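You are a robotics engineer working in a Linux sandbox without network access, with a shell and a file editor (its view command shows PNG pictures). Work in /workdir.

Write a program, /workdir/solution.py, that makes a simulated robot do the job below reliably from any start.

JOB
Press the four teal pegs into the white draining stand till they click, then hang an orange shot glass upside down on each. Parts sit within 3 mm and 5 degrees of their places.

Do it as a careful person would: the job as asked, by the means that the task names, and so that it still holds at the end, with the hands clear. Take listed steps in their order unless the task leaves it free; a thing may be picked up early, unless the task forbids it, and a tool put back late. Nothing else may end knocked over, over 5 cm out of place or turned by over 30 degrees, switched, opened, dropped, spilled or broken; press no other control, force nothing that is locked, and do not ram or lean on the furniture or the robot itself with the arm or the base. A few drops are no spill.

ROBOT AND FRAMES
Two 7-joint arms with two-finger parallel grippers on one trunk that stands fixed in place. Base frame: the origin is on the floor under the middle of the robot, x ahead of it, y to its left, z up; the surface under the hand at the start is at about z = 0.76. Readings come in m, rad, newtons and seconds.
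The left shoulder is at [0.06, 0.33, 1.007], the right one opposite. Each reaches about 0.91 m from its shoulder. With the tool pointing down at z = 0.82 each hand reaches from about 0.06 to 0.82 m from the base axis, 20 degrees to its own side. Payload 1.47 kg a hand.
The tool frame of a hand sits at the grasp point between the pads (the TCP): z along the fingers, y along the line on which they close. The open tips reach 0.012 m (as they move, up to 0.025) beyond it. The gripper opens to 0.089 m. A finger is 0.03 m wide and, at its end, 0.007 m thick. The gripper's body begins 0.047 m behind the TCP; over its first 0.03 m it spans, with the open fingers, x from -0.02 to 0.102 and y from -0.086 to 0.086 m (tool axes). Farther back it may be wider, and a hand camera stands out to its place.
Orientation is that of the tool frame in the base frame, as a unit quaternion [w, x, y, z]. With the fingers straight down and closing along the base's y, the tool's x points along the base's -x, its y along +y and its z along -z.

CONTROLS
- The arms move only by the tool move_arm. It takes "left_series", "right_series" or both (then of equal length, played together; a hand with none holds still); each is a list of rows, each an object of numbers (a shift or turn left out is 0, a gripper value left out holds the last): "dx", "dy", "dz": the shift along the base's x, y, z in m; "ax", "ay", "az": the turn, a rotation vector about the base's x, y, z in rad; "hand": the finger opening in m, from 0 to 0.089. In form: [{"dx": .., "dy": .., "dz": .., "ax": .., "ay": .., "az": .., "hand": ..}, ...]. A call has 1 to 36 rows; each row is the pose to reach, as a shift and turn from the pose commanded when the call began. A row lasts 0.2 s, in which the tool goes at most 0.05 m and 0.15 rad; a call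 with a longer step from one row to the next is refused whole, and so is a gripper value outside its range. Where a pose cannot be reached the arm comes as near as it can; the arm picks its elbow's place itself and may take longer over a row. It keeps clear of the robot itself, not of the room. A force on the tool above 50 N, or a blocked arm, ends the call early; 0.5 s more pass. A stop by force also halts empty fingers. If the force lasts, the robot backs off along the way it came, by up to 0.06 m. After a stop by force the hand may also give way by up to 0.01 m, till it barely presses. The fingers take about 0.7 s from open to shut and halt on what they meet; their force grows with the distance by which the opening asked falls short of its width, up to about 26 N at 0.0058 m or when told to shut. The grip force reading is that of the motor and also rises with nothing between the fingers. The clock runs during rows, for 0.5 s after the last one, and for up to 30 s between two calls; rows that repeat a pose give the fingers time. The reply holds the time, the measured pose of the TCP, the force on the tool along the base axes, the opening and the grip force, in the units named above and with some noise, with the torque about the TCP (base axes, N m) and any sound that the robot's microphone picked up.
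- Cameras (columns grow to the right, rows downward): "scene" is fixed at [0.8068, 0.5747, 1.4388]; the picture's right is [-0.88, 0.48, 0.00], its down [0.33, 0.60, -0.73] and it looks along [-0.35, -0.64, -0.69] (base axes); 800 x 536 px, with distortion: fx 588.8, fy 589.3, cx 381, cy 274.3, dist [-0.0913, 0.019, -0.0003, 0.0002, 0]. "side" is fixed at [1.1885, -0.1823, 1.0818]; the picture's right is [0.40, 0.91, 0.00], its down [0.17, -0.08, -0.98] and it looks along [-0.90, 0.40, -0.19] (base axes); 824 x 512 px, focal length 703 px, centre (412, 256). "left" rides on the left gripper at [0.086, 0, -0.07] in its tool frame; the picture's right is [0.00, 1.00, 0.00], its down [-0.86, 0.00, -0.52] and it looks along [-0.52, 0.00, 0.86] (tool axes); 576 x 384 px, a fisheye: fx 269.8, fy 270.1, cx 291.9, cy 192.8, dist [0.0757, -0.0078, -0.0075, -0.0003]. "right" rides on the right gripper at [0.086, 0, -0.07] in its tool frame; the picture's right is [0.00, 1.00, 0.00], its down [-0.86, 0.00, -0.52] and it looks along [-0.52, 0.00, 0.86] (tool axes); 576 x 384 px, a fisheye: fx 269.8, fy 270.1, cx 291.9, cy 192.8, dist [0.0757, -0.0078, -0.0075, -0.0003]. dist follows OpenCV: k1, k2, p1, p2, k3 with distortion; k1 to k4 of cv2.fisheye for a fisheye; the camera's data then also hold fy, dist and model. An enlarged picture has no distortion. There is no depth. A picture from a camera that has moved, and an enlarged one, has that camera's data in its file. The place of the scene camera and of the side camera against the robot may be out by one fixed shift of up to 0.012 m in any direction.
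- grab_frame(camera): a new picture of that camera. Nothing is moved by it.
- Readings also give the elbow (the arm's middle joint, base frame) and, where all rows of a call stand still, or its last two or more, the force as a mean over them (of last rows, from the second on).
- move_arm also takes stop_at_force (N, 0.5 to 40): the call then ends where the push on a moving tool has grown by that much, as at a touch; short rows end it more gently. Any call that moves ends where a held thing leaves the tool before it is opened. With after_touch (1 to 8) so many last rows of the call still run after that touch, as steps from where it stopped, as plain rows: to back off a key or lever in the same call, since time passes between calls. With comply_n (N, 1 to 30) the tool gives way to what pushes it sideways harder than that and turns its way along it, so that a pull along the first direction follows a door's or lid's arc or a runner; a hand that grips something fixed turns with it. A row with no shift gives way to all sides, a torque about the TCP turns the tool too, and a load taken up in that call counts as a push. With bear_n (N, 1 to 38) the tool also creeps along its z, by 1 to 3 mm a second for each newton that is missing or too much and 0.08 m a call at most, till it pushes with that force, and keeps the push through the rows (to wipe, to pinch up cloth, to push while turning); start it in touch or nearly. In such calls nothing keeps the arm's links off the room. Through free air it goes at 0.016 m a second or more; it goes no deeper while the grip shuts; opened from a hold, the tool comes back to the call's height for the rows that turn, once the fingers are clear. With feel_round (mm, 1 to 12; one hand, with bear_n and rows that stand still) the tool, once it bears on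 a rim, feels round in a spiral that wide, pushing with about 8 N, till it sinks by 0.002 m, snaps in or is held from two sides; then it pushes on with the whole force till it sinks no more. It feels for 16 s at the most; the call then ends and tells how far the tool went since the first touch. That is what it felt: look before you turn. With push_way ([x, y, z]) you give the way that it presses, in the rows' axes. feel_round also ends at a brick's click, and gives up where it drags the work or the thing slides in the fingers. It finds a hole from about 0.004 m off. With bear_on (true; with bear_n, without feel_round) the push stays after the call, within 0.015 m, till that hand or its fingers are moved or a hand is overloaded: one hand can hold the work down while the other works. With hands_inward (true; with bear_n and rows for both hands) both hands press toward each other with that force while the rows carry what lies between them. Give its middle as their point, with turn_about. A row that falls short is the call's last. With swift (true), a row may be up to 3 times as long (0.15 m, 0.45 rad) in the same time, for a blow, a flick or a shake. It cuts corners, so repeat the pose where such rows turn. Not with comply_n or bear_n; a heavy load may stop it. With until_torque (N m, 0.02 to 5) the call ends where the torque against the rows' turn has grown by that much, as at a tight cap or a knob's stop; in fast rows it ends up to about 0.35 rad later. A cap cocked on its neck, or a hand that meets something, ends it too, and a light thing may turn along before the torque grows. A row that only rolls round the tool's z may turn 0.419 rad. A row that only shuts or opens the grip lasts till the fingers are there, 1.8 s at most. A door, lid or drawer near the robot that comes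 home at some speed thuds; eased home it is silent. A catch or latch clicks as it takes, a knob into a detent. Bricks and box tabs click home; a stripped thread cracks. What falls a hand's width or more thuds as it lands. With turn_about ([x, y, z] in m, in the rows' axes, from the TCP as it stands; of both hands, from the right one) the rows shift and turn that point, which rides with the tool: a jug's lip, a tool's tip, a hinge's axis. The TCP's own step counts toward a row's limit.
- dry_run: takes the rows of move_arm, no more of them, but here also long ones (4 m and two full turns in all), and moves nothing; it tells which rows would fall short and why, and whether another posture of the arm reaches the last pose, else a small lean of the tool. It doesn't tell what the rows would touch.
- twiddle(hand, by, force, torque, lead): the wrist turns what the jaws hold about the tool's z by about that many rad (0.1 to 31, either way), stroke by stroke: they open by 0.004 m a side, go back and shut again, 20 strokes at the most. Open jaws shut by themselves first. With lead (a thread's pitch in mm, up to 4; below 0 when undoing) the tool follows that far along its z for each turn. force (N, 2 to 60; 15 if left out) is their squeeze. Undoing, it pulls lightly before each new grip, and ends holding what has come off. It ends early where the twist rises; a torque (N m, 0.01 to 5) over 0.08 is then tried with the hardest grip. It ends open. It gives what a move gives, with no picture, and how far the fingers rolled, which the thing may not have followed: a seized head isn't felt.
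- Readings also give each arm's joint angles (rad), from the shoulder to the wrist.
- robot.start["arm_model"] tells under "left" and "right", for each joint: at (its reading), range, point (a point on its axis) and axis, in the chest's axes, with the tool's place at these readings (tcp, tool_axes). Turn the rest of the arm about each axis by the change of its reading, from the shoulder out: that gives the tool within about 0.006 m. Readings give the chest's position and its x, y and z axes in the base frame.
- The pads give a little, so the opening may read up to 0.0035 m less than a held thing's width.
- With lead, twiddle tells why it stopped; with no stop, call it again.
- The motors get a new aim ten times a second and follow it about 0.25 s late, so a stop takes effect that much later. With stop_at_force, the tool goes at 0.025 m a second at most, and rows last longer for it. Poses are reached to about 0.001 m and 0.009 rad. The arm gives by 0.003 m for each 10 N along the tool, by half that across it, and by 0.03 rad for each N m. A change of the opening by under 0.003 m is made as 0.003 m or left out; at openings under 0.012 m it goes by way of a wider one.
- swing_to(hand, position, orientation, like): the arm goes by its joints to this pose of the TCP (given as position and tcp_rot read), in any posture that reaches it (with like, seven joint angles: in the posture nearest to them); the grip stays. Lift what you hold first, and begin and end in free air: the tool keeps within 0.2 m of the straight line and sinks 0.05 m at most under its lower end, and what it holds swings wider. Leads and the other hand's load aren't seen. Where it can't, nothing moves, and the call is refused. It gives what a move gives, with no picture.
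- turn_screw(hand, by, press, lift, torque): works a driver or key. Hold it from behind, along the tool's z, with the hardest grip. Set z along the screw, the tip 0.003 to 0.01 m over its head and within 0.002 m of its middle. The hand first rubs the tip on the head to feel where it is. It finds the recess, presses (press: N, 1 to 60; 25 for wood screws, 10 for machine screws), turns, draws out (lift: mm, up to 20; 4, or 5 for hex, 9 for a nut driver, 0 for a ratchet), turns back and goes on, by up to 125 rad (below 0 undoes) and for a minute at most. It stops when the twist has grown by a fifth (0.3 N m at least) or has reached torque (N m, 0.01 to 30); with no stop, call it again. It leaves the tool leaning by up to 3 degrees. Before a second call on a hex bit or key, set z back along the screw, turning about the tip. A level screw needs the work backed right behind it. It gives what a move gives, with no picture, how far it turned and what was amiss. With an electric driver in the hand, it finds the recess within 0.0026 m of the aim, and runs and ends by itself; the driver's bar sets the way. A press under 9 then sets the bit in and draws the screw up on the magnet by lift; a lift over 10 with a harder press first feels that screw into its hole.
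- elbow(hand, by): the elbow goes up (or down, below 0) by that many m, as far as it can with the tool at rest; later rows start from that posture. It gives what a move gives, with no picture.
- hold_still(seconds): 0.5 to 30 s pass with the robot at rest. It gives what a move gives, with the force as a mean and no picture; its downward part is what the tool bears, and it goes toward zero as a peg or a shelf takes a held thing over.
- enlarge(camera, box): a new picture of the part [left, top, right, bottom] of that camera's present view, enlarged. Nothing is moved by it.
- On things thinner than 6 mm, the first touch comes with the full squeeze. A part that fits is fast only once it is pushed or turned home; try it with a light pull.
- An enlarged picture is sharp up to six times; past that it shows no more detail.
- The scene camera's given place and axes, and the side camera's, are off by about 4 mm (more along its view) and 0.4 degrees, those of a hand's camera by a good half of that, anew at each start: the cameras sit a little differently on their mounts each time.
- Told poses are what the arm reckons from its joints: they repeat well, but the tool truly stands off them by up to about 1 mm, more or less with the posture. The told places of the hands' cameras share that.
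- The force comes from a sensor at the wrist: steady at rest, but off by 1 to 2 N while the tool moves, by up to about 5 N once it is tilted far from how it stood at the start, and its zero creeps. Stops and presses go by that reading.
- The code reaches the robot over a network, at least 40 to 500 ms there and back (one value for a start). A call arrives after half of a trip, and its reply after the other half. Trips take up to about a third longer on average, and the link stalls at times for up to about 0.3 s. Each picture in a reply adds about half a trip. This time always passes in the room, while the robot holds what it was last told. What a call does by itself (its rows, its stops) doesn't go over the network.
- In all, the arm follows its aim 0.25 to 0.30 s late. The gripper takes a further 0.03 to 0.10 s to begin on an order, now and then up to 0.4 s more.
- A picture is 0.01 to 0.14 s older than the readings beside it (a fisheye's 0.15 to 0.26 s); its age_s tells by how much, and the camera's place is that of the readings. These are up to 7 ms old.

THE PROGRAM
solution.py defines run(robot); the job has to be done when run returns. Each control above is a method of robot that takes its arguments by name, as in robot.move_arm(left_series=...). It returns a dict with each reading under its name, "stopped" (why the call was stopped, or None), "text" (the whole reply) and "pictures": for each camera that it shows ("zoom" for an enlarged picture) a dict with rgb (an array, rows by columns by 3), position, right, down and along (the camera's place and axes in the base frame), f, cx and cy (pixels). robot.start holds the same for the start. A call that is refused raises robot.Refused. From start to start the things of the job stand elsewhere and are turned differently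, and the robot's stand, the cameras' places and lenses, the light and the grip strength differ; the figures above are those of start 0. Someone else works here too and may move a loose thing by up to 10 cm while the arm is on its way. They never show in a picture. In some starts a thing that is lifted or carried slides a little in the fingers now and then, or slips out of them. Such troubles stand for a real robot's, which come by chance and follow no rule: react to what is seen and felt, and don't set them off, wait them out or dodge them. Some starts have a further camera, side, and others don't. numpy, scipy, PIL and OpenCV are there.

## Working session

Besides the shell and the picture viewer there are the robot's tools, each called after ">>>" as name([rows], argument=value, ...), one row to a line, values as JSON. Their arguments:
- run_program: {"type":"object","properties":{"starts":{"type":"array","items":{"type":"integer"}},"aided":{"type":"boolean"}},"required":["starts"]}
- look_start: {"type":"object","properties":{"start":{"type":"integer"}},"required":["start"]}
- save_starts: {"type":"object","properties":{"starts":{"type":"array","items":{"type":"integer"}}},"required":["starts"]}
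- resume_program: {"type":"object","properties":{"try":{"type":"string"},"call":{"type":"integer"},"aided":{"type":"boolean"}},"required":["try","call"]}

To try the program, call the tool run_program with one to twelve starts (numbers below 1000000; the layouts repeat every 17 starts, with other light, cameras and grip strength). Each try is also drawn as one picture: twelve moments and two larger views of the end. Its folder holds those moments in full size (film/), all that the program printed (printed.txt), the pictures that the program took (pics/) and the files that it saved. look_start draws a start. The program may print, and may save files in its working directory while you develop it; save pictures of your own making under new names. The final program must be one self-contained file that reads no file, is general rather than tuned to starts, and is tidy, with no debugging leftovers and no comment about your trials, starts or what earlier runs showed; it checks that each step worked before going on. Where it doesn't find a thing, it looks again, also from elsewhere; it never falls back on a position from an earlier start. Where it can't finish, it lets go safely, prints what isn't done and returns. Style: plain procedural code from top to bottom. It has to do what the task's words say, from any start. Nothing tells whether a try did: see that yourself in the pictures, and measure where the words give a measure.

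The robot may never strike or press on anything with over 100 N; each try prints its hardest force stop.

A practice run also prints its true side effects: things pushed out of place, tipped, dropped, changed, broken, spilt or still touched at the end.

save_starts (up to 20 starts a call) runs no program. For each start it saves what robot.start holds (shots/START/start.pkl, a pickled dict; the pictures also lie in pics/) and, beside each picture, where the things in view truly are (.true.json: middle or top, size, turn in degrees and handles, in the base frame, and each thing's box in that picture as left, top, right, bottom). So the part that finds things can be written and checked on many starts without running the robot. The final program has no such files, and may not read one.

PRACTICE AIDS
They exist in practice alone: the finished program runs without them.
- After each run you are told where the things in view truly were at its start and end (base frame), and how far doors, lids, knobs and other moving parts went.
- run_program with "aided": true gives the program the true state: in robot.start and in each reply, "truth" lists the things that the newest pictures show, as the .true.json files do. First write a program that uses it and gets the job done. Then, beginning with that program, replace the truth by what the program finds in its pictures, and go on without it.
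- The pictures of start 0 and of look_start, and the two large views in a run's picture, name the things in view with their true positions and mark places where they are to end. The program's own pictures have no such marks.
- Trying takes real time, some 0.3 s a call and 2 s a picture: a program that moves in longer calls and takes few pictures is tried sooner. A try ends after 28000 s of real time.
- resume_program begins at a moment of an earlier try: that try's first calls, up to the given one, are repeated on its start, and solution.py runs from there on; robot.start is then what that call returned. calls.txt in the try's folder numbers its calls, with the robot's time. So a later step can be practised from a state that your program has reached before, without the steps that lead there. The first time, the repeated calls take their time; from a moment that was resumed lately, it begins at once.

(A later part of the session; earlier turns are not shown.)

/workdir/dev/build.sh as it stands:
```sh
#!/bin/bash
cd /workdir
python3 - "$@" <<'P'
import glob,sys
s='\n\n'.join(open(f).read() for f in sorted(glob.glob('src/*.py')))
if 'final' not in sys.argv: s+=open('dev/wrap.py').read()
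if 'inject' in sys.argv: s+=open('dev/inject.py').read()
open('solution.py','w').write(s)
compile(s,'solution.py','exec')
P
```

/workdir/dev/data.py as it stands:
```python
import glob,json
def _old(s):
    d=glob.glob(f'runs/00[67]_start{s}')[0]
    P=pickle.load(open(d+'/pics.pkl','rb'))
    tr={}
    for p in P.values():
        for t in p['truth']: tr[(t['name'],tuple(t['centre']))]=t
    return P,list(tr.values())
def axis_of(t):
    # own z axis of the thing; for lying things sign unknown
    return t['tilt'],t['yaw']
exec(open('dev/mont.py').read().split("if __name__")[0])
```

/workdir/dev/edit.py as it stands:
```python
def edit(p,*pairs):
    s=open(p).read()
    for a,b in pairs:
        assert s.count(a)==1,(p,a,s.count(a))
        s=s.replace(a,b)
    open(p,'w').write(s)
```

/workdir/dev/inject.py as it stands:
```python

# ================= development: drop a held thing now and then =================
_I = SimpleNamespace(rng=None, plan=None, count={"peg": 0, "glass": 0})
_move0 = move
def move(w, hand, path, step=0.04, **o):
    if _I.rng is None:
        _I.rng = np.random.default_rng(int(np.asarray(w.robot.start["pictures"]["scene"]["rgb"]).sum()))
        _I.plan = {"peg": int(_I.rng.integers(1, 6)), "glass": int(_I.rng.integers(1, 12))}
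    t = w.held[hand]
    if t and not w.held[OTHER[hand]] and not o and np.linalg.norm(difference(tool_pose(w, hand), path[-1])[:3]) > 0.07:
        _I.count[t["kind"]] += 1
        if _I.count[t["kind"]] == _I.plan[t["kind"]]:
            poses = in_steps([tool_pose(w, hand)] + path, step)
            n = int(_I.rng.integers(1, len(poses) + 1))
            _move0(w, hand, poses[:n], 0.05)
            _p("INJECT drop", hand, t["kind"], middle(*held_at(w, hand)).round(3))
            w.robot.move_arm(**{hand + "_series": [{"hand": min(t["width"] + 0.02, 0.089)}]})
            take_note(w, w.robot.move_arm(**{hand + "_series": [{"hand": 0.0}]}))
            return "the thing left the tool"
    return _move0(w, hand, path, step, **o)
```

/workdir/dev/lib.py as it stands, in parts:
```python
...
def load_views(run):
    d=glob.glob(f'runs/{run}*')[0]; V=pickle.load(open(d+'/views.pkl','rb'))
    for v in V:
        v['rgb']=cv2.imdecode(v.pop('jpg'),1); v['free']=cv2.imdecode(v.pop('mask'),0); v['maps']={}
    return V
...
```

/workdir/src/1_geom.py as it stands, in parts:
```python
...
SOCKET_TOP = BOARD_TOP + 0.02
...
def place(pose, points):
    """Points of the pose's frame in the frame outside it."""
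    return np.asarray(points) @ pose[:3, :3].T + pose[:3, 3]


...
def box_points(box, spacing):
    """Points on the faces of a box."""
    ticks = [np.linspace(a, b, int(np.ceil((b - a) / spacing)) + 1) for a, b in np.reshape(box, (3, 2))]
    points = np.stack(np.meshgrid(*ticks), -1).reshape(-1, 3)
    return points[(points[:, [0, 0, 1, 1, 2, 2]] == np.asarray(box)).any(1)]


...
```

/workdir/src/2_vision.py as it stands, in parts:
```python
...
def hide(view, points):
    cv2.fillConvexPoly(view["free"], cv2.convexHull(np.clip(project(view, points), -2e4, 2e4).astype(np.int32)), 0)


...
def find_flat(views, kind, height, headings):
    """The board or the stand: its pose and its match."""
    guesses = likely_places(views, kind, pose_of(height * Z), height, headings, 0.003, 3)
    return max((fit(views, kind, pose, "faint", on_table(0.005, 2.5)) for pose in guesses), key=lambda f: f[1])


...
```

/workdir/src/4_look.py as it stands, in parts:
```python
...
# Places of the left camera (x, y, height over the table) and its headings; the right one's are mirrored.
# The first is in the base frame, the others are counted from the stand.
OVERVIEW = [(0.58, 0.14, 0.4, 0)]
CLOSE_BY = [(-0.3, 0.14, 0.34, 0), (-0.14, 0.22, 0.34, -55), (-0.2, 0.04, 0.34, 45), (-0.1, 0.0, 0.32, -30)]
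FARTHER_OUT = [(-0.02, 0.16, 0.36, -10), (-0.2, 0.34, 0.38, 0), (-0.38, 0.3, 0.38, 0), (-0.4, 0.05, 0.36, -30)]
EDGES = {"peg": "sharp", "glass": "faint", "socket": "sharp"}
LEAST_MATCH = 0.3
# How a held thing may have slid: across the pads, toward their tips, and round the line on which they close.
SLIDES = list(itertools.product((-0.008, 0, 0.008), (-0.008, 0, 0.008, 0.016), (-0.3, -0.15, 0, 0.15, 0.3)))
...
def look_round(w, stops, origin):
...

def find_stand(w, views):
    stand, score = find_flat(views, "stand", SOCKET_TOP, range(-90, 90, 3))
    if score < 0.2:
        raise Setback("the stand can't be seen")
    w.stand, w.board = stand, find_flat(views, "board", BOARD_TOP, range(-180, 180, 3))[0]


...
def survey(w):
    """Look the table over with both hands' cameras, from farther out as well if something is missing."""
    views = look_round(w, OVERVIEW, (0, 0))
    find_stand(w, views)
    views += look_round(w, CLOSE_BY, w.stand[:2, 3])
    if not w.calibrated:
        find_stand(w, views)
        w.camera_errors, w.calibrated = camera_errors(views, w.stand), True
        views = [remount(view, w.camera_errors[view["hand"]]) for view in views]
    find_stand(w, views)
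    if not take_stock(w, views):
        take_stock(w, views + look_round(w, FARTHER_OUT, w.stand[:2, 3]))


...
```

View /workdir/runs/016_start102/film.png

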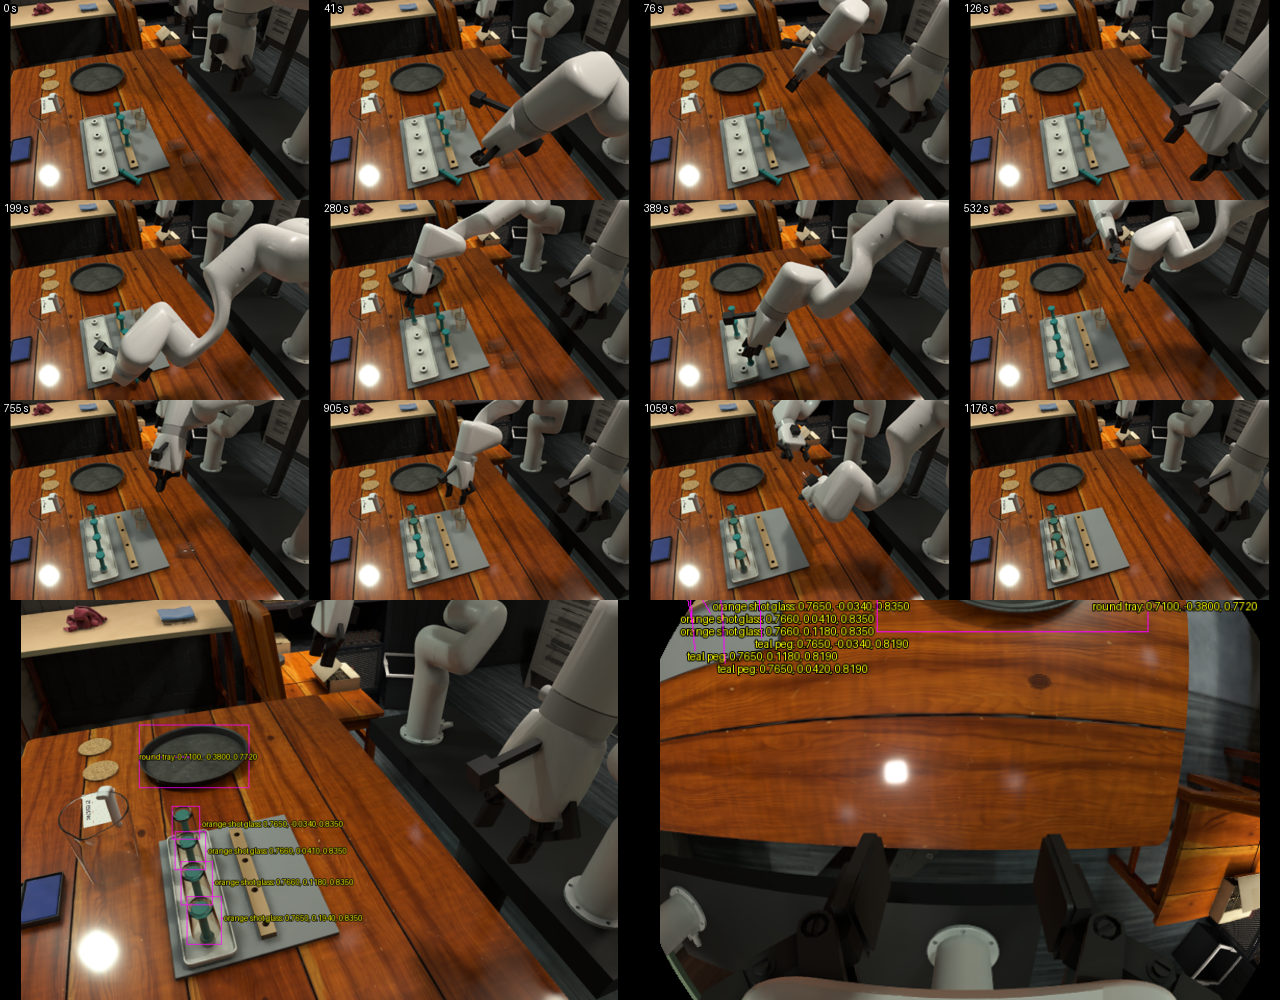

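>>> run_program(starts=[111,112,113,114,115,116,117,118], aided=false)

```text
start 111: the program ran to its end; ended at 962 s after 604 calls; force stops 0; side effects: none; picture: runs/017_start111/film.png
truly, at the start (base frame, m): orange shot glass middle [0.528, 0.118, 0.801], turned -54.0 degrees; orange shot glass middle [0.545, 0.018, 0.801], turned -90.0 degrees; orange shot glass middle [0.545, -0.058, 0.801], turned -90.0 degrees; orange shot glass middle [0.545, -0.134, 0.801], turned -90.0 degrees; teal peg middle [0.637, 0.133, 0.777], turned 165.0 degrees; teal peg middle [0.619, 0.018, 0.811], turned -90.0 degrees; teal peg middle [0.619, -0.058, 0.811], turned -90.0 degrees; teal peg middle [0.619, -0.134, 0.811], turned -90.0 degrees; kitchen scale tare button middle [0.544, 0.345, 0.779], slid to -0.0 (shut 0.0, open 0.002); grey work board middle [0.64, -0.02, 0.771], turned -90.0 degrees; kitchen scale middle [0.63, 0.4, 0.769], turned -90.0 degrees; white draining stand middle [0.715, -0.02, 0.779], turned -90.0 degrees
truly, at the end (base frame, m): orange shot glass middle [0.716, -0.134, 0.835], turned -126.0 degrees; orange shot glass middle [0.715, 0.094, 0.835], turned 70.0 degrees; orange shot glass middle [0.716, 0.017, 0.835], turned -100.0 degrees; orange shot glass middle [0.716, -0.058, 0.835], turned 100.0 degrees; teal peg middle [0.716, -0.058, 0.819], turned 121.0 degrees; teal peg middle [0.716, -0.134, 0.819], turned -99.0 degrees; teal peg middle [0.716, 0.018, 0.819], turned -69.0 degrees; teal peg middle [0.716, 0.094, 0.819], turned -69.0 degrees; kitchen scale tare button middle [0.544, 0.345, 0.779], slid to -0.0 (shut 0.0, open 0.002); kitchen scale middle [0.63, 0.4, 0.769], turned -90.0 degrees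; round tray middle [0.66, -0.48, 0.772], turned -90.0 degrees
truly, parts that move: kitchen scale tare button slides from 0 (shut) to 2 (open) mm: -0 at the start, -0 to -0 on the way, -0 at the end; spare carton front wall turns from 0 (shut) to 90 (open) degrees: -0 at the start, -0 to -0 on the way, -0 at the end; spare carton top flap turns from 0 (shut) to 100 (open) degrees: -0 at the start, -0 to -0 on the way, -0 at the end; ink pad lid turns from 0 (shut) to 180 (open) degrees: 180 at the start, 180 to 180 on the way, 180 at the end
All four pegs are home and bear their glasses.

start 112: the program ran to its end; ended at 972 s after 553 calls; force stops 0; side effects: none; picture: runs/017_start112/film.png
truly, at the start (base frame, m): orange shot glass middle [0.499, 0.063, 0.781], turned 113.0 degrees; orange shot glass middle [0.595, 0.018, 0.801], turned -90.0 degrees; orange shot glass middle [0.595, -0.058, 0.801], turned -90.0 degrees; orange shot glass middle [0.595, -0.134, 0.801], turned -90.0 degrees; teal peg middle [0.652, 0.167, 0.772], turned 97.0 degrees; teal peg middle [0.669, 0.018, 0.811], turned -90.0 degrees; teal peg middle [0.669, -0.058, 0.811], turned -90.0 degrees; teal peg middle [0.669, -0.134, 0.811], turned -90.0 degrees; kitchen scale tare button middle [0.594, 0.345, 0.779], slid to -0.0 (shut 0.0, open 0.002); grey work board middle [0.69, -0.02, 0.771], turned -90.0 degrees; white draining stand middle [0.765, -0.02, 0.779], turned -90.0 degrees; kitchen scale middle [0.68, 0.4, 0.769], turned -90.0 degrees
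truly, at the end (base frame, m): orange shot glass middle [0.765, -0.134, 0.835], turned -46.0 degrees; orange shot glass middle [0.765, 0.018, 0.835], turned 49.0 degrees; orange shot glass middle [0.765, -0.058, 0.835], turned 115.0 degrees; orange shot glass middle [0.765, 0.094, 0.835], turned 40.0 degrees; teal peg middle [0.765, -0.134, 0.819], turned 111.0 degrees; teal peg middle [0.765, 0.094, 0.819], turned -80.0 degrees; teal peg middle [0.765, 0.018, 0.819], turned -70.0 degrees; teal peg middle [0.765, -0.058, 0.819], turned -80.0 degrees; kitchen scale tare button middle [0.594, 0.345, 0.779], slid to -0.0 (shut 0.0, open 0.002); kitchen scale middle [0.68, 0.4, 0.769], turned -90.0 degrees; round tray middle [0.71, -0.48, 0.772], turned -90.0 degrees
truly, parts that move: kitchen scale tare button slides from 0 (shut) to 2 (open) mm: -0 at the start, -0 to -0 on the way, -0 at the end; spare carton front wall turns from 0 (shut) to 90 (open) degrees: -0 at the start, -0 to -0 on the way, -0 at the end; spare carton top flap turns from 0 (shut) to 100 (open) degrees: -0 at the start, -0 to -0 on the way, -0 at the end; spare carton lid turns from 0 (shut) to 100 (open) degrees: -0 at the start, -0 to -0 on the way, -0 at the end; ink pad lid turns from 0 (shut) to 180 (open) degrees: 180 at the start, 180 to 180 on the way, 180 at the end
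Setback: a glass isn't where it was.
All four pegs are home and bear their glasses.

start 113: the program ran to its end; ended at 816 s after 521 calls; force stops 0; side effects: none; picture: runs/017_start113/film.png
truly, at the start (base frame, m): orange shot glass middle [0.595, 0.044, 0.801], turned -90.0 degrees; orange shot glass middle [0.575, -0.025, 0.801], turned -54.0 degrees; orange shot glass middle [0.595, -0.108, 0.801], turned -90.0 degrees; orange shot glass middle [0.595, -0.184, 0.801], turned -90.0 degrees; teal peg middle [0.682, 0.087, 0.777], turned 171.0 degrees; teal peg middle [0.669, -0.032, 0.811], turned -90.0 degrees; teal peg middle [0.669, -0.108, 0.811], turned -90.0 degrees; teal peg middle [0.669, -0.184, 0.811], turned -90.0 degrees; grey work board middle [0.69, -0.07, 0.771], turned -90.0 degrees; kitchen scale tare button middle [0.594, 0.295, 0.779], slid to -0.0 (shut 0.0, open 0.002)
truly, at the end (base frame, m): orange shot glass middle [0.765, 0.044, 0.835], turned 72.0 degrees; orange shot glass middle [0.766, -0.185, 0.835], turned 66.0 degrees; orange shot glass middle [0.766, -0.108, 0.835], turned 90.0 degrees; orange shot glass middle [0.766, -0.033, 0.835], turned 50.0 degrees; teal peg middle [0.766, -0.032, 0.819], turned -112.0 degrees; teal peg middle [0.766, 0.044, 0.819], turned -80.0 degrees; teal peg middle [0.766, -0.108, 0.819], turned -91.0 degrees; teal peg middle [0.765, -0.184, 0.819], turned -100.0 degrees; kitchen scale tare button middle [0.594, 0.295, 0.779], slid to -0.0 (shut 0.0, open 0.002); kitchen scale middle [0.68, 0.35, 0.769], turned -90.0 degrees
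truly, parts that move: kitchen scale tare button slides from 0 (shut) to 2 (open) mm: -0 at the start, -0 to -0 on the way, -0 at the end; spare carton front wall turns from 0 (shut) to 90 (open) degrees: -0 at the start, -0 to -0 on the way, -0 at the end; spare carton top flap turns from 0 (shut) to 100 (open) degrees: -0 at the start, -0 to -0 on the way, -0 at the end; spare carton lid turns from 0 (shut) to 100 (open) degrees: -0 at the start, -0 to -0 on the way, -0 at the end; ink pad lid turns from 0 (shut) to 180 (open) degrees: 180 at the start, 180 to 180 on the way, 180 at the end
All four pegs are home and bear their glasses.

start 114: the program ran to its end; ended at 881 s after 579 calls; force stops 0; side effects: none; picture: runs/017_start114/film.png
truly, at the start (base frame, m): orange shot glass middle [0.448, 0.078, 0.781], turned 82.0 degrees; orange shot glass middle [0.545, 0.018, 0.801], turned -90.0 degrees; orange shot glass middle [0.545, -0.058, 0.801], turned -90.0 degrees; orange shot glass middle [0.545, -0.134, 0.801], turned -90.0 degrees; teal peg middle [0.665, 0.062, 0.79], turned -89.0 degrees; teal peg middle [0.661, 0.194, 0.772], turned 49.0 degrees; teal peg middle [0.619, -0.058, 0.811], turned -90.0 degrees; teal peg middle [0.619, -0.134, 0.811], turned -90.0 degrees; grey work board middle [0.64, -0.02, 0.771], turned -90.0 degrees; kitchen scale tare button middle [0.544, 0.345, 0.779], slid to -0.0 (shut 0.0, open 0.002); white draining stand middle [0.715, -0.02, 0.779], turned -90.0 degrees
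truly, at the end (base frame, m): orange shot glass middle [0.715, -0.135, 0.835], turned 94.0 degrees; orange shot glass middle [0.716, 0.093, 0.835], turned 70.0 degrees; orange shot glass middle [0.715, 0.018, 0.835], turned -99.0 degrees; orange shot glass middle [0.715, -0.057, 0.835], turned 110.0 degrees; teal peg middle [0.715, -0.058, 0.819], turned -95.0 degrees; teal peg middle [0.715, -0.134, 0.819], turned 125.0 degrees; teal peg middle [0.715, 0.018, 0.819], turned -71.0 degrees; teal peg middle [0.715, 0.094, 0.819], turned -70.0 degrees; kitchen scale tare button middle [0.544, 0.345, 0.779], slid to -0.0 (shut 0.0, open 0.002); kitchen scale middle [0.63, 0.4, 0.769], turned -90.0 degrees; round tray middle [0.66, -0.48, 0.772], turned -90.0 degrees
truly, parts that move: kitchen scale tare button slides from 0 (shut) to 2 (open) mm: -0 at the start, -0 to -0 on the way, -0 at the end; spare carton top flap turns from 0 (shut) to 100 (open) degrees: -0 at the start, -0 to -0 on the way, -0 at the end; spare carton front wall turns from 0 (shut) to 90 (open) degrees: -0 at the start, -0 to -0 on the way, -0 at the end; spare carton lid turns from 0 (shut) to 100 (open) degrees: -0 at the start, -0 to -0 on the way, -0 at the end; ink pad lid turns from 0 (shut) to 180 (open) degrees: 180 at the start, 180 to 180 on the way, 180 at the end
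Setback: a glass isn't where it was.
All four pegs are home and bear their glasses.

start 115: the program ran to its end; ended at 873 s after 513 calls; force stops 0; side effects: none; picture: runs/017_start115/film.png
truly, at the start (base frame, m): orange shot glass middle [0.585, 0.141, 0.801], turned 50.0 degrees; orange shot glass middle [0.447, 0.118, 0.781], turned -95.0 degrees; orange shot glass middle [0.545, 0.042, 0.801], turned -90.0 degrees; orange shot glass middle [0.545, -0.034, 0.801], turned -90.0 degrees; teal peg middle [0.611, 0.284, 0.772], turned -57.0 degrees; teal peg middle [0.661, 0.271, 0.772], turned -149.0 degrees; teal peg middle [0.619, 0.042, 0.811], turned -90.0 degrees; teal peg middle [0.619, -0.034, 0.811], turned -90.0 degrees; grey work board middle [0.64, 0.08, 0.771], turned -90.0 degrees; kitchen scale tare button middle [0.544, 0.445, 0.779], slid to -0.0 (shut 0.0, open 0.002); round tray middle [0.66, -0.38, 0.772], turned -90.0 degrees; white draining stand middle [0.715, 0.08, 0.779], turned -90.0 degrees
truly, at the end (base frame, m): orange shot glass middle [0.716, 0.195, 0.835], turned -60.0 degrees; orange shot glass middle [0.716, -0.034, 0.835], turned -136.0 degrees; orange shot glass middle [0.716, 0.118, 0.835], turned 71.0 degrees; orange shot glass middle [0.715, 0.042, 0.835], turned 120.0 degrees; teal peg middle [0.715, 0.042, 0.819], turned 150.0 degrees; teal peg middle [0.715, -0.034, 0.819], turned 135.0 degrees; teal peg middle [0.716, 0.118, 0.819], turned -81.0 degrees; teal peg middle [0.716, 0.194, 0.819], turned -50.0 degrees; kitchen scale tare button middle [0.544, 0.445, 0.779], slid to -0.0 (shut 0.0, open 0.002); round tray middle [0.66, -0.38, 0.772], turned -90.0 degrees; kitchen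 scale middle [0.63, 0.5, 0.769], turned -90.0 degrees; grey work board middle [0.64, 0.08, 0.771], turned -90.0 degrees
truly, parts that move: kitchen scale tare button slides from 0 (shut) to 2 (open) mm: -0 at the start, -0 to -0 on the way, -0 at the end; spare carton front wall turns from 0 (shut) to 90 (open) degrees: -0 at the start, -0 to -0 on the way, -0 at the end; spare carton top flap turns from 0 (shut) to 100 (open) degrees: -0 at the start, -0 to -0 on the way, -0 at the end; spare carton lid turns from 0 (shut) to 100 (open) degrees: -0 at the start, -0 to -0 on the way, -0 at the end; ink pad lid turns from 0 (shut) to 180 (open) degrees: 180 at the start, 180 to 180 on the way, 180 at the end
All four pegs are home and bear their glasses.

start 116: the program ran to its end; ended at 882 s after 538 calls; force stops 0; side effects: none; picture: runs/017_start116/film.png
truly, at the start (base frame, m): orange shot glass middle [0.54, 0.15, 0.781], turned -169.0 degrees; orange shot glass middle [0.595, -0.032, 0.801], turned -90.0 degrees; orange shot glass middle [0.595, -0.108, 0.801], turned -90.0 degrees; orange shot glass middle [0.595, -0.184, 0.801], turned -90.0 degrees; teal peg middle [0.694, 0.124, 0.772], turned 148.0 degrees; teal peg middle [0.682, 0.076, 0.781], turned 85.0 degrees; teal peg middle [0.669, -0.108, 0.811], turned -90.0 degrees; teal peg middle [0.669, -0.184, 0.811], turned -90.0 degrees; kitchen scale tare button middle [0.594, 0.295, 0.779], slid to -0.0 (shut 0.0, open 0.002); kitchen scale middle [0.68, 0.35, 0.769], turned -90.0 degrees; grey work board middle [0.69, -0.07, 0.771], turned -90.0 degrees
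truly, at the end (base frame, m): orange shot glass middle [0.766, -0.185, 0.835], turned 126.0 degrees; orange shot glass middle [0.766, -0.108, 0.835], turned 110.0 degrees; orange shot glass middle [0.766, -0.032, 0.835], turned 50.0 degrees; orange shot glass middle [0.765, 0.044, 0.835], turned 50.0 degrees; teal peg middle [0.765, -0.184, 0.819], turned 102.0 degrees; teal peg middle [0.765, -0.032, 0.819], turned -115.0 degrees; teal peg middle [0.765, 0.044, 0.819], turned -71.0 degrees; teal peg middle [0.765, -0.108, 0.819], turned -90.0 degrees; kitchen scale tare button middle [0.594, 0.295, 0.779], slid to -0.0 (shut 0.0, open 0.002); kitchen scale middle [0.68, 0.35, 0.769], turned -90.0 degrees
truly, parts that move: kitchen scale tare button slides from 0 (shut) to 2 (open) mm: -0 at the start, -0 to -0 on the way, -0 at the end; spare carton front wall turns from 0 (shut) to 90 (open) degrees: -0 at the start, -0 to -0 on the way, -0 at the end; spare carton top flap turns from 0 (shut) to 100 (open) degrees: -0 at the start, -0 to -0 on the way, -0 at the end; ink pad lid turns from 0 (shut) to 180 (open) degrees: 180 at the start, 180 to 180 on the way, 180 at the end
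All four pegs are home and bear their glasses.

start 117: the program ran to its end; ended at 971 s after 561 calls; force stops 0; side effects: none; picture: runs/017_start117/film.png
truly, at the start (base frame, m): orange shot glass middle [0.595, 0.044, 0.801], turned -90.0 degrees; orange shot glass middle [0.581, -0.041, 0.801], turned 158.0 degrees; orange shot glass middle [0.595, -0.108, 0.801], turned -90.0 degrees; orange shot glass middle [0.595, -0.184, 0.801], turned -90.0 degrees; teal peg middle [0.695, 0.075, 0.778], turned 41.0 degrees; teal peg middle [0.686, 0.131, 0.772], turned 41.0 degrees; teal peg middle [0.669, -0.108, 0.811], turned -90.0 degrees; teal peg middle [0.669, -0.184, 0.811], turned -90.0 degrees; grey work board middle [0.69, -0.07, 0.771], turned -90.0 degrees; kitchen scale tare button middle [0.594, 0.295, 0.779], slid to -0.0 (shut 0.0, open 0.002); white draining stand middle [0.765, -0.07, 0.779], turned -90.0 degrees
truly, at the end (base frame, m): orange shot glass middle [0.767, -0.033, 0.835], turned 60.0 degrees; orange shot glass middle [0.766, -0.108, 0.835], turned -138.0 degrees; orange shot glass middle [0.766, -0.184, 0.835], turned 100.0 degrees; orange shot glass middle [0.766, 0.044, 0.835], turned 50.0 degrees; teal peg middle [0.766, -0.032, 0.819], turned -58.0 degrees; teal peg middle [0.766, 0.044, 0.819], turned -85.0 degrees; teal peg middle [0.766, -0.108, 0.819], turned -90.0 degrees; teal peg middle [0.766, -0.184, 0.819], turned -90.0 degrees; kitchen scale tare button middle [0.594, 0.295, 0.779], slid to -0.0 (shut 0.0, open 0.002); kitchen scale middle [0.68, 0.35, 0.769], turned -90.0 degrees
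truly, parts that move: kitchen scale tare button slides from 0 (shut) to 2 (open) mm: -0 at the start, -0 to -0 on the way, -0 at the end; spare carton front wall turns from 0 (shut) to 90 (open) degrees: -0 at the start, -0 to -0 on the way, -0 at the end; spare carton top flap turns from 0 (shut) to 100 (open) degrees: -0 at the start, -0 to -0 on the way, -0 at the end; spare carton lid turns from 0 (shut) to 100 (open) degrees: -0 at the start, -0 to -0 on the way, -0 at the end; ink pad lid turns from 0 (shut) to 180 (open) degrees: 180 at the start, 180 to 180 on the way, 180 at the end
All four pegs are home and bear their glasses.

start 118: the program ran to its end; ended at 909 s after 554 calls; force stops 0; side effects: none; picture: runs/017_start118/film.png
truly, at the start (base frame, m): orange shot glass middle [0.535, 0.112, 0.801], turned 93.0 degrees; orange shot glass middle [0.585, 0.035, 0.801], turned -179.0 degrees; orange shot glass middle [0.545, -0.058, 0.801], turned -90.0 degrees; orange shot glass middle [0.545, -0.134, 0.801], turned -90.0 degrees; teal peg middle [0.655, 0.047, 0.781], turned -1.0 degrees; teal peg middle [0.624, 0.192, 0.772], turned 127.0 degrees; teal peg middle [0.619, -0.058, 0.811], turned -90.0 degrees; teal peg middle [0.619, -0.134, 0.811], turned -90.0 degrees; kitchen scale tare button middle [0.544, 0.345, 0.779], slid to -0.0 (shut 0.0, open 0.002); grey work board middle [0.64, -0.02, 0.771], turned -90.0 degrees; kitchen scale middle [0.63, 0.4, 0.769], turned -90.0 degrees; white draining stand middle [0.715, -0.02, 0.779], turned -90.0 degrees; round tray middle [0.66, -0.48, 0.772], turned -90.0 degrees
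truly, at the end (base frame, m): orange shot glass middle [0.716, 0.094, 0.835], turned -101.0 degrees; orange shot glass middle [0.716, 0.018, 0.835], turned 147.0 degrees; orange shot glass middle [0.716, -0.057, 0.835], turned 110.0 degrees; orange shot glass middle [0.715, -0.134, 0.835], turned 72.0 degrees; teal peg middle [0.715, -0.058, 0.819], turned 159.0 degrees; teal peg middle [0.715, -0.134, 0.819], turned 120.0 degrees; teal peg middle [0.715, 0.018, 0.819], turned -70.0 degrees; teal peg middle [0.715, 0.094, 0.819], turned -69.0 degrees; kitchen scale tare button middle [0.544, 0.345, 0.779], slid to -0.0 (shut 0.0, open 0.002); kitchen scale middle [0.63, 0.4, 0.769], turned -90.0 degrees; round tray middle [0.66, -0.48, 0.772], turned -90.0 degrees
truly, parts that move: kitchen scale tare button slides from 0 (shut) to 2 (open) mm: -0 at the start, -0 to -0 on the way, -0 at the end; spare carton top flap turns from 0 (shut) to 100 (open) degrees: -0 at the start, -0 to -0 on the way, -0 at the end; spare carton front wall turns from 0 (shut) to 90 (open) degrees: -0 at the start, -0 to -0 on the way, -0 at the end; spare carton lid turns from 0 (shut) to 100 (open) degrees: -0 at the start, -0 to -0 on the way, -0 at the end; ink pad lid turns from 0 (shut) to 180 (open) degrees: 180 at the start, 180 to 180 on the way, 180 at the end
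All four pegs are home and bear their glasses.
```

```bash
cd /workdir && python3 - <<'P'
import glob,re,collections
C=collections.Counter()
for f in glob.glob('runs/01[34]_*/log.txt'):
    L=open(f).read().split('STOCK')[-1]
    for k,t in re.findall(r'(peg|glass) \[.*tilt\d+/(\S+)',L): C[k,t]+=1
print(C)
P
dev/build.sh
```

```text
Counter({('peg', '0'): 68, ('glass', '180'): 68})
```

>>> run_program(starts=[102], aided=true)

```text
start 102: the program ran to its end; ended at 914 s after 537 calls; force stops 0; side effects: none; picture: runs/018_start102/film.png
truly, at the start (base frame, m): orange shot glass middle [0.482, 0.243, 0.781], turned 80.0 degrees; orange shot glass middle [0.503, 0.169, 0.781], turned -94.0 degrees; orange shot glass middle [0.595, 0.042, 0.801], turned -90.0 degrees; orange shot glass middle [0.595, -0.034, 0.801], turned -90.0 degrees; teal peg middle [0.692, 0.24, 0.777], turned 41.0 degrees; teal peg middle [0.669, 0.118, 0.811], turned -90.0 degrees; teal peg middle [0.669, 0.042, 0.811], turned -90.0 degrees; teal peg middle [0.669, -0.034, 0.811], turned -90.0 degrees; kitchen scale tare button middle [0.594, 0.445, 0.779], slid to -0.0 (shut 0.0, open 0.002); grey work board middle [0.69, 0.08, 0.771], turned -90.0 degrees
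truly, at the end (base frame, m): orange shot glass middle [0.766, -0.034, 0.835], turned 75.0 degrees; orange shot glass middle [0.766, 0.041, 0.835], turned -131.0 degrees; orange shot glass middle [0.766, 0.118, 0.835], turned 70.0 degrees; orange shot glass middle [0.766, 0.194, 0.835], turned 74.0 degrees; teal peg middle [0.766, -0.034, 0.819], turned -141.0 degrees; teal peg middle [0.766, 0.118, 0.819], turned -90.0 degrees; teal peg middle [0.766, 0.194, 0.819], turned -73.0 degrees; teal peg middle [0.766, 0.042, 0.819], turned -90.0 degrees; kitchen scale tare button middle [0.594, 0.445, 0.779], slid to -0.0 (shut 0.0, open 0.002); round tray middle [0.71, -0.38, 0.772], turned -90.0 degrees; kitchen scale middle [0.68, 0.5, 0.769], turned -90.0 degrees
truly, parts that move: kitchen scale tare button slides from 0 (shut) to 2 (open) mm: -0 at the start, -0 to -0 on the way, -0 at the end; spare carton front wall turns from 0 (shut) to 90 (open) degrees: -0 at the start, -0 to -0 on the way, -0 at the end; spare carton top flap turns from 0 (shut) to 100 (open) degrees: -0 at the start, -0 to -0 on the way, -0 at the end; spare carton lid turns from 0 (shut) to 100 (open) degrees: -0 at the start, -0 to -0 on the way, -0 at the end; ink pad lid turns from 0 (shut) to 180 (open) degrees: 180 at the start, 180 to 180 on the way, 180 at the end
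All four pegs are home and bear their glasses.
```

```bash
cd /workdir && cp dev/final_a.py solution.py && d=$(ls -d runs/*_start102 | tail -1) && grep -n -B9 -A2 "SETBACK" $d/log.txt | cut -c1-220; sed -n '52,70p' runs/016_start102/calls.txt
```

```text
52 75.8 s move_arm
53 77.0 s move_arm
54 77.4 s enlarge
55 77.9 s enlarge
56 78.4 s enlarge
57 79.0 s dry_run
58 83.1 s move_arm
59 83.4 s enlarge
60 83.9 s enlarge
61 84.3 s enlarge
62 111.5 s dry_run
63 115.3 s move_arm
64 115.8 s dry_run
65 119.1 s move_arm
66 119.5 s enlarge
67 120.0 s enlarge
68 120.6 s enlarge
69 121.2 s dry_run
70 124.2 s move_arm
```

```bash
cd /workdir && cmp solution.py dev/final_a.py && echo "final in place"; python3 - <<'P'
L=[l.split() for l in open('runs/016_start102/calls.txt') if l[0].isdigit()]
s=''.join({'move_arm':'m','dry_run':'d','enlarge':'E','swing_to':'S'}.get(l[3],'?') for l in L)
for i in range(0,len(s),70): print('%4d %7s'%(i+1,L[i][1]),s[i:i+70])
P
ls runs/016_start102 runs/016_start102/pics | head -20; ls runs/016_start102/pics | wc -l; grep -E "^ *[0-9.]+ [A-Z_]{4,}" runs/018_start102/log.txt | cut -c1-110 | sed -n '16,40p'
```

```text
final in place
   1     0.2 dmmdmmEEEdmdmEEEdmdmEEEdmEEEdmEEEdmEEEdmdmEEEdmEEEdmmEEEdmEEEdmdmEEEdm
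  71   124.5 EEEdmEEEdmEEEdmdmEEEdmEEEdmEEEdmEEEdmmdmmEmEmmmmmEdmmmEdmmEEmmmmmEEdmm
 141   248.2 dmEmmmmmmmdmEmmmmmmmmmmmmmmmmmdmmEmEmmmmmEdmEmmmmmmmdmEmmmmmmmmmmmmmmd
 211   358.6 mmdmmEmEmmmmmmmmmEdmEmmmmmmmdmEmmmmmmmmmmmmmmmmmdmmEmEmmmmmmEdmEmmmmmm
 281   470.7 mdmEmmmmmmmmmmmmmmmmmdmmEmEmmmmmEdmmEdmmEEmmmmmmmmEEdmdmEmmmmdmmdmEEEd
 351   588.1 mdmmEEEdmdmEEEdmEEEdmmEEEdmEEEdmdmEEEdmEEEdmmEEEdmEEEdmEmmmmmmmmEdmdmm
 421   705.5 EmEmmmmmmmdmEEEdmdmEEEdmdmEEEdmEEEdmmEEEdmEEEdmdmEEEdmEEEdmmEEEdmEEEdm
 491   820.3 mdmmEmEmmmmmEdmEdmmEEmmmmmEEdmdmEmmmmmmmmEmdmmEmEmmmmmEdmmEdmmmEEmmmmm
 561   952.0 mmEEdmdmmEmmmmmmmmEdmdmmEmEmmmmmmEdmmEdmmmEEmmmmmmmEEdmdmmEmmmmmmmmmmm
 631  1092.7 EdmEEEdmdmEEEdmdmEEEdmEEEdmmEEEdmEEEdmdmEEEdmEEEdmmEEEdmEEEdm
runs/016_start102:
calls.txt
film
film.png
pics
printed.txt
solution.py

runs/016_start102/pics:
000_left.json
000_left.png
000_right.json
000_right.png
000_scene.json
000_scene.png
000_side.json
000_side.png
009_zoom.json
009_zoom.png
010_zoom.json
432
 466.2 PRESS_PEG #280 [2]
 491.9 PICK #300 left glass [0.482 0.243 0.78 ] z [-0.07  0.01 -1.  ] open 0.066 cost 0.62 rel 0.0 use 1 0.045
 511.6 HAND_OVER #313 ['left']
 541.7 HANG_GLASS #330 ['right', 0]
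 570.9 PICK #344 left glass [0.503 0.169 0.781] z [-0.08  0.   -1.  ] open 0.066 cost 0.46 rel 0.0 use 1 0.045
 594.5 HAND_OVER #358 ['left']
 623.4 HANG_GLASS #373 ['right', 1]
 648.8 PICK #384 right glass [ 0.595 -0.034  0.801] z [ 0.3   0.17 -0.94] open 0.066 cost 0.53 rel 0.0 use 1 0
 670.3 HAND_OVER #398 ['right']
 703.7 HANG_GLASS #415 ['left', 3]
 736.3 PICK #430 right glass [0.595 0.042 0.8  ] z [ 0.24  0.24 -0.94] open 0.066 cost 0.50 rel 0.0 use 1 0.04
 761.5 HAND_OVER #445 ['right']
 796.2 HANG_GLASS #462 ['left', 2]
 830.0 SURVEY #477 []
 904.5 STOCK True stand [0.7655 0.0797] err[-0.5 -0.3  0. ] yaw-90.0 cam [-0.2  0.1  1.1 -1.  -0.1  3.9] [ 0.5
```

```bash
cd /workdir && sed -n '338,350p;418,434p' runs/016_start102/calls.txt | tr '\n' ';'; echo; ls runs/016_start102/pics | grep png | awk -F_ '$1>335 && $1<440' | tr '\n' ' '; ls runs/016_start102/film; grep -A6 "PICK #344\|HANG_GLASS #330" runs/018_start102/log.txt | cut -c1-160
```

```text
338 566.9 s move_arm;339 568.0 s move_arm;340 569.1 s move_arm;341 570.2 s move_arm;342 570.6 s dry_run;343 575.8 s move_arm;344 579.7 s move_arm;345 580.1 s dry_run;346 583.1 s move_arm;347 583.5 s enlarge;348 584.0 s enlarge;349 584.6 s enlarge;350 585.1 s dry_run;418 701.2 s dry_run;419 703.9 s move_arm;420 705.2 s move_arm;421 705.5 s enlarge;422 707.5 s move_arm;423 707.9 s enlarge;424 709.5 s move_arm;425 710.7 s move_arm;426 713.7 s move_arm;427 715.0 s move_arm;428 716.8 s move_arm;429 719.0 s move_arm;430 720.6 s move_arm;431 721.0 s dry_run;432 723.6 s move_arm;433 724.0 s enlarge;434 724.6 s enlarge;
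343_zoom.png 345_zoom.png 352_zoom.png 356_zoom.png 361_zoom.png 362_zoom.png 371_zoom.png 372_zoom.png 378_zoom.png 388_zoom.png 389_zoom.png 390_zoom.png 397_zoom.png 398_zoom.png 399_zoom.png 404_zoom.png 405_zoom.png 406_zoom.png 409_zoom.png 410_zoom.png 411_zoom.png 415_zoom.png 416_zoom.png 417_zoom.png 421_zoom.png 422_zoom.png 423_zoom.png 428_zoom.png 429_zoom.png 430_zoom.png 433_zoom.png 434_zoom.png 435_zoom.png 439_zoom.png 00_0s.png
01_41s.png
02_76s.png
03_126s.png
04_199s.png
05_280s.png
06_389s.png
07_532s.png
08_755s.png
09_905s.png
10_1059s.png
11_1176s.png
 541.7 HANG_GLASS #330 ['right', 0]
 553.6    held glass v[87] score 0.56 moved[ 0.6 -0.1  1.2] 1.6deg err[0.3 0.5 1.5] tilt179/179
 553.6    again peg v[87] score 0.85 moved[ 1.4 -0.1  0. ] 0.0deg err[-0.2 -0.1 -0.5] tilt0/0
 564.6       glide within 0.0005 calls 4 miss [ 0.2  0.1 -0.2] [ 0.5 -0.1  0.6]
 564.6    #341 move_arm ['right'] ["stopped in row 9 (right hand): touch; the commanded pose now lies on the row's line, as far along as the tool got"] F [-0.2,
 567.2    let go right glass origin [ 0.7659 -0.0338  0.8048] tilt 0.2 F [0.6, -0.1, -1.0]
 570.9    again glass v[88] score 0.68 moved[-0.6  0.3  0. ] 0.0deg err[-0.8  0.2  0.5] tilt180/180
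 570.9 PICK #344 left glass [0.503 0.169 0.781] z [-0.08  0.   -1.  ] open 0.066 cost 0.46 rel 0.0 use 1 0.045
 581.2    again glass v[89] score 0.51 moved[ 0.3 -0.3  0. ] 0.2deg err[ 0.2 -0.6 -0.2] tilt86/86
 583.5    again glass v[90] score 0.53 moved[-0.5 -0.   0. ] 0.3deg err[-0.3 -0.6 -0.2] tilt86/86
 590.4    closed left 0.0449 F [0.0, 0.2, 0.6] [0.1, -0.3, -0.5]
 594.5    held glass v[91] score 0.55 moved[-0.   0.  -1.2] 2.3deg err[ 0.8 -0.8  1.1] tilt84/84
 594.5 HAND_OVER #358 ['left']
 603.1    held glass v[92] score 0.45 moved[-0.1  0.8  0.2] 2.0deg err[-0.4  0.6  1.5] tilt112/110
```

```bash
cd /workdir && python3 - <<'P'
import glob,json,cv2,numpy as np
L=[l.split() for l in open('runs/016_start102/calls.txt') if l[0].isdigit()]
E=[int(l[0]) for l in L if l[3]=='enlarge']
Z=sorted(glob.glob('runs/016_start102/pics/*_zoom.png'),key=lambda f:int(f.split('/')[-1].split('_')[0]))
print(len(E),len(Z))
ims=[]
for c in (337,421,423,496,498,504):
    c=min(E,key=lambda e:abs(e-c)); f=Z[E.index(c)]; j=json.load(open(f[:-3]+'json')); print(c,f,np.round(j['position'],4),np.round(j['along'],2))
    im=cv2.resize(cv2.imread(f),(400,400)); cv2.putText(im,str(c),(5,20),0,.6,(0,255,255),2); ims.append(im)
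cv2.imwrite('view/m.png',np.vstack([np.hstack(ims[:3]),np.hstack(ims[3:])]))
P
grep -A9 "PICK #344" runs/018_start102/log.txt | head -3; python3 - <<'P'
exec(open('/workdir/dev/lib.py').read())
V=load_views('018_start102')
for n in (89,90): print(n,V[n]['told'][:3,3].round(4),V[n]['told'][:3,2].round(2))
P
```

```text
212 212
337 runs/016_start102/pics/378_zoom.png [ 0.7264 -0.0479  1.0446] [ 0.17  0.05 -0.98]
421 runs/016_start102/pics/465_zoom.png [0.5772 0.1658 0.9499] [-0.58  0.03 -0.82]
423 runs/016_start102/pics/467_zoom.png [0.5758 0.1642 0.8945] [-0.58  0.04 -0.82]
495 runs/016_start102/pics/542_zoom.png [0.5522 0.1793 0.9477] [-0.57  0.16 -0.81]
497 runs/016_start102/pics/544_zoom.png [0.553  0.1807 0.8924] [-0.57  0.16 -0.8 ]
503 runs/016_start102/pics/550_zoom.png [0.5519 0.1798 0.9679] [-0.57  0.16 -0.81]
 570.9 PICK #344 left glass [0.503 0.169 0.781] z [-0.08  0.   -1.  ] open 0.066 cost 0.46 rel 0.0 use 1 0.045
 581.2    again glass v[89] score 0.51 moved[ 0.3 -0.3  0. ] 0.2deg err[ 0.2 -0.6 -0.2] tilt86/86
 583.5    again glass v[90] score 0.53 moved[-0.5 -0.   0. ] 0.3deg err[-0.3 -0.6 -0.2] tilt86/86
89 [0.5767 0.1655 0.9495] [-0.58  0.03 -0.81]
90 [0.5779 0.1645 0.8941] [-0.58  0.03 -0.81]
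```

View /workdir/view/m.png

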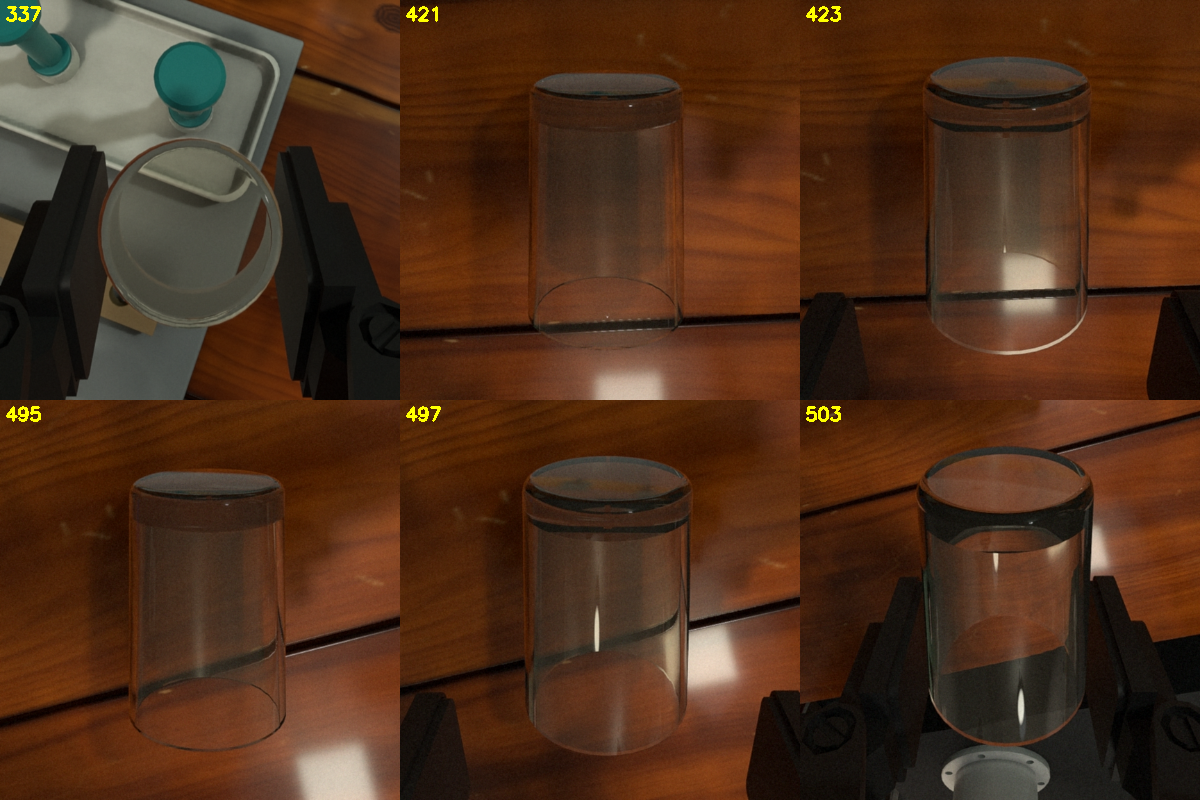

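```bash
cd /workdir && python3 - <<'P'
import glob,re,numpy as np
first=[];rest=[]
for f in glob.glob('runs/01[2-58]_*/log.txt'):
    prev=False
    for l in open(f):
        if 'SURVEY' in l: prev=True
        m=re.search(r'flat stand \[.*\] ([\d.]+)',l)
        if m: (first if prev else rest).append(float(m[1])); prev=False
print(len(first),np.sort(first)[:12],np.median(first)); print(len(rest),np.sort(rest)[:12],np.median(rest))
P
cat > dev/t30.py <<'P'
exec(open('dev/lib.py').read())
import glob
for d in sorted(glob.glob('runs/01[34]_start*'))[::2]:
    V=load_views(d[5:]); V=[V[i] for i in range(6)]
    p,s=find_flat(V,'stand',SOCKET_TOP,range(-90,90,3))
    for v in V:
        hide(v,place(p,box_points((-0.05,0.05,-0.16,0.16,-0.02,0.0),1.0))); v['maps']={}
    q,t=find_flat(V,'stand',SOCKET_TOP,range(-90,90,3))
    print(d[5:],'true %.2f'%s,'hidden %.2f'%t,q[:2,3].round(2))
P
python3 dev/t30.py
```

```text
116 [0.39 0.4  0.4  0.41 0.41 0.41 0.41 0.41 0.42 0.42 0.42 0.42] 0.51
151 [0.42 0.42 0.42 0.42 0.43 0.43 0.44 0.44 0.45 0.45 0.45 0.45] 0.58
013_start25 true 0.74 hidden 0.28 [0.7  0.04]
013_start28 true 0.79 hidden 0.33 [0.84 0.37]
013_start36 true 0.78 hidden 0.29 [ 0.7  -0.01]
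013_start48 true 0.77 hidden 0.25 [0.84 0.32]
014_start52 true 0.75 hidden 0.29 [ 0.7  -0.06]
014_start55 true 0.80 hidden 0.19 [ 0.55 -0.03]
014_start58 true 0.79 hidden 0.23 [0.71 0.28]
014_start63 true 0.77 hidden 0.20 [0.88 0.12]
014_start67 true 0.78 hidden 0.20 [0.88 0.14]
```

```bash
cd /workdir && python3 - <<'P'
exec(open('dev/edit.py').read())
edit('src/4_look.py',
('''# The first is in the base frame, the others are counted from the stand.
OVERVIEW = [(0.58, 0.14, 0.4, 0)]
''','''# The overviews are in the base frame, the others are counted from the stand.
OVERVIEW = [(0.58, 0.14, 0.4, 0)]
WIDER_OVERVIEW = [(0.44, 0.12, 0.4, 0), (0.56, 0.36, 0.4, 0), (0.68, 0.14, 0.38, -20)]
'''),
('''def find_stand(w, views):
    stand, score = find_flat(views, "stand", SOCKET_TOP, range(-90, 90, 3))
    if score < 0.2:''','''def likeliest_stand(views):
    return find_flat(views, "stand", SOCKET_TOP, range(-90, 90, 3))


def find_stand(w, views):
    stand, score = likeliest_stand(views)
    if score < FAINT_STAND:'''),
('''    """Look the table over with both hands' cameras, from farther out as well if something is missing."""
    views = look_round(w, OVERVIEW, (0, 0))
''','''    """Look the table over with both hands' cameras, from more places if something is unclear or missing."""
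    views = look_round(w, OVERVIEW, (0, 0))
    if likeliest_stand(views)[1] < CLEAR_STAND:
        views += look_round(w, WIDER_OVERVIEW, (0, 0))
'''),
('''LEAST_MATCH = 0.3
''','''LEAST_MATCH, FAINT_STAND, CLEAR_STAND = 0.3, 0.2, 0.35
'''))
P
dev/build.sh && cat >> solution.py <<'E'
CLEAR_STAND = 2.0
def work(w):
    survey(w); survey(w)
E
```

```text
(no output)
```

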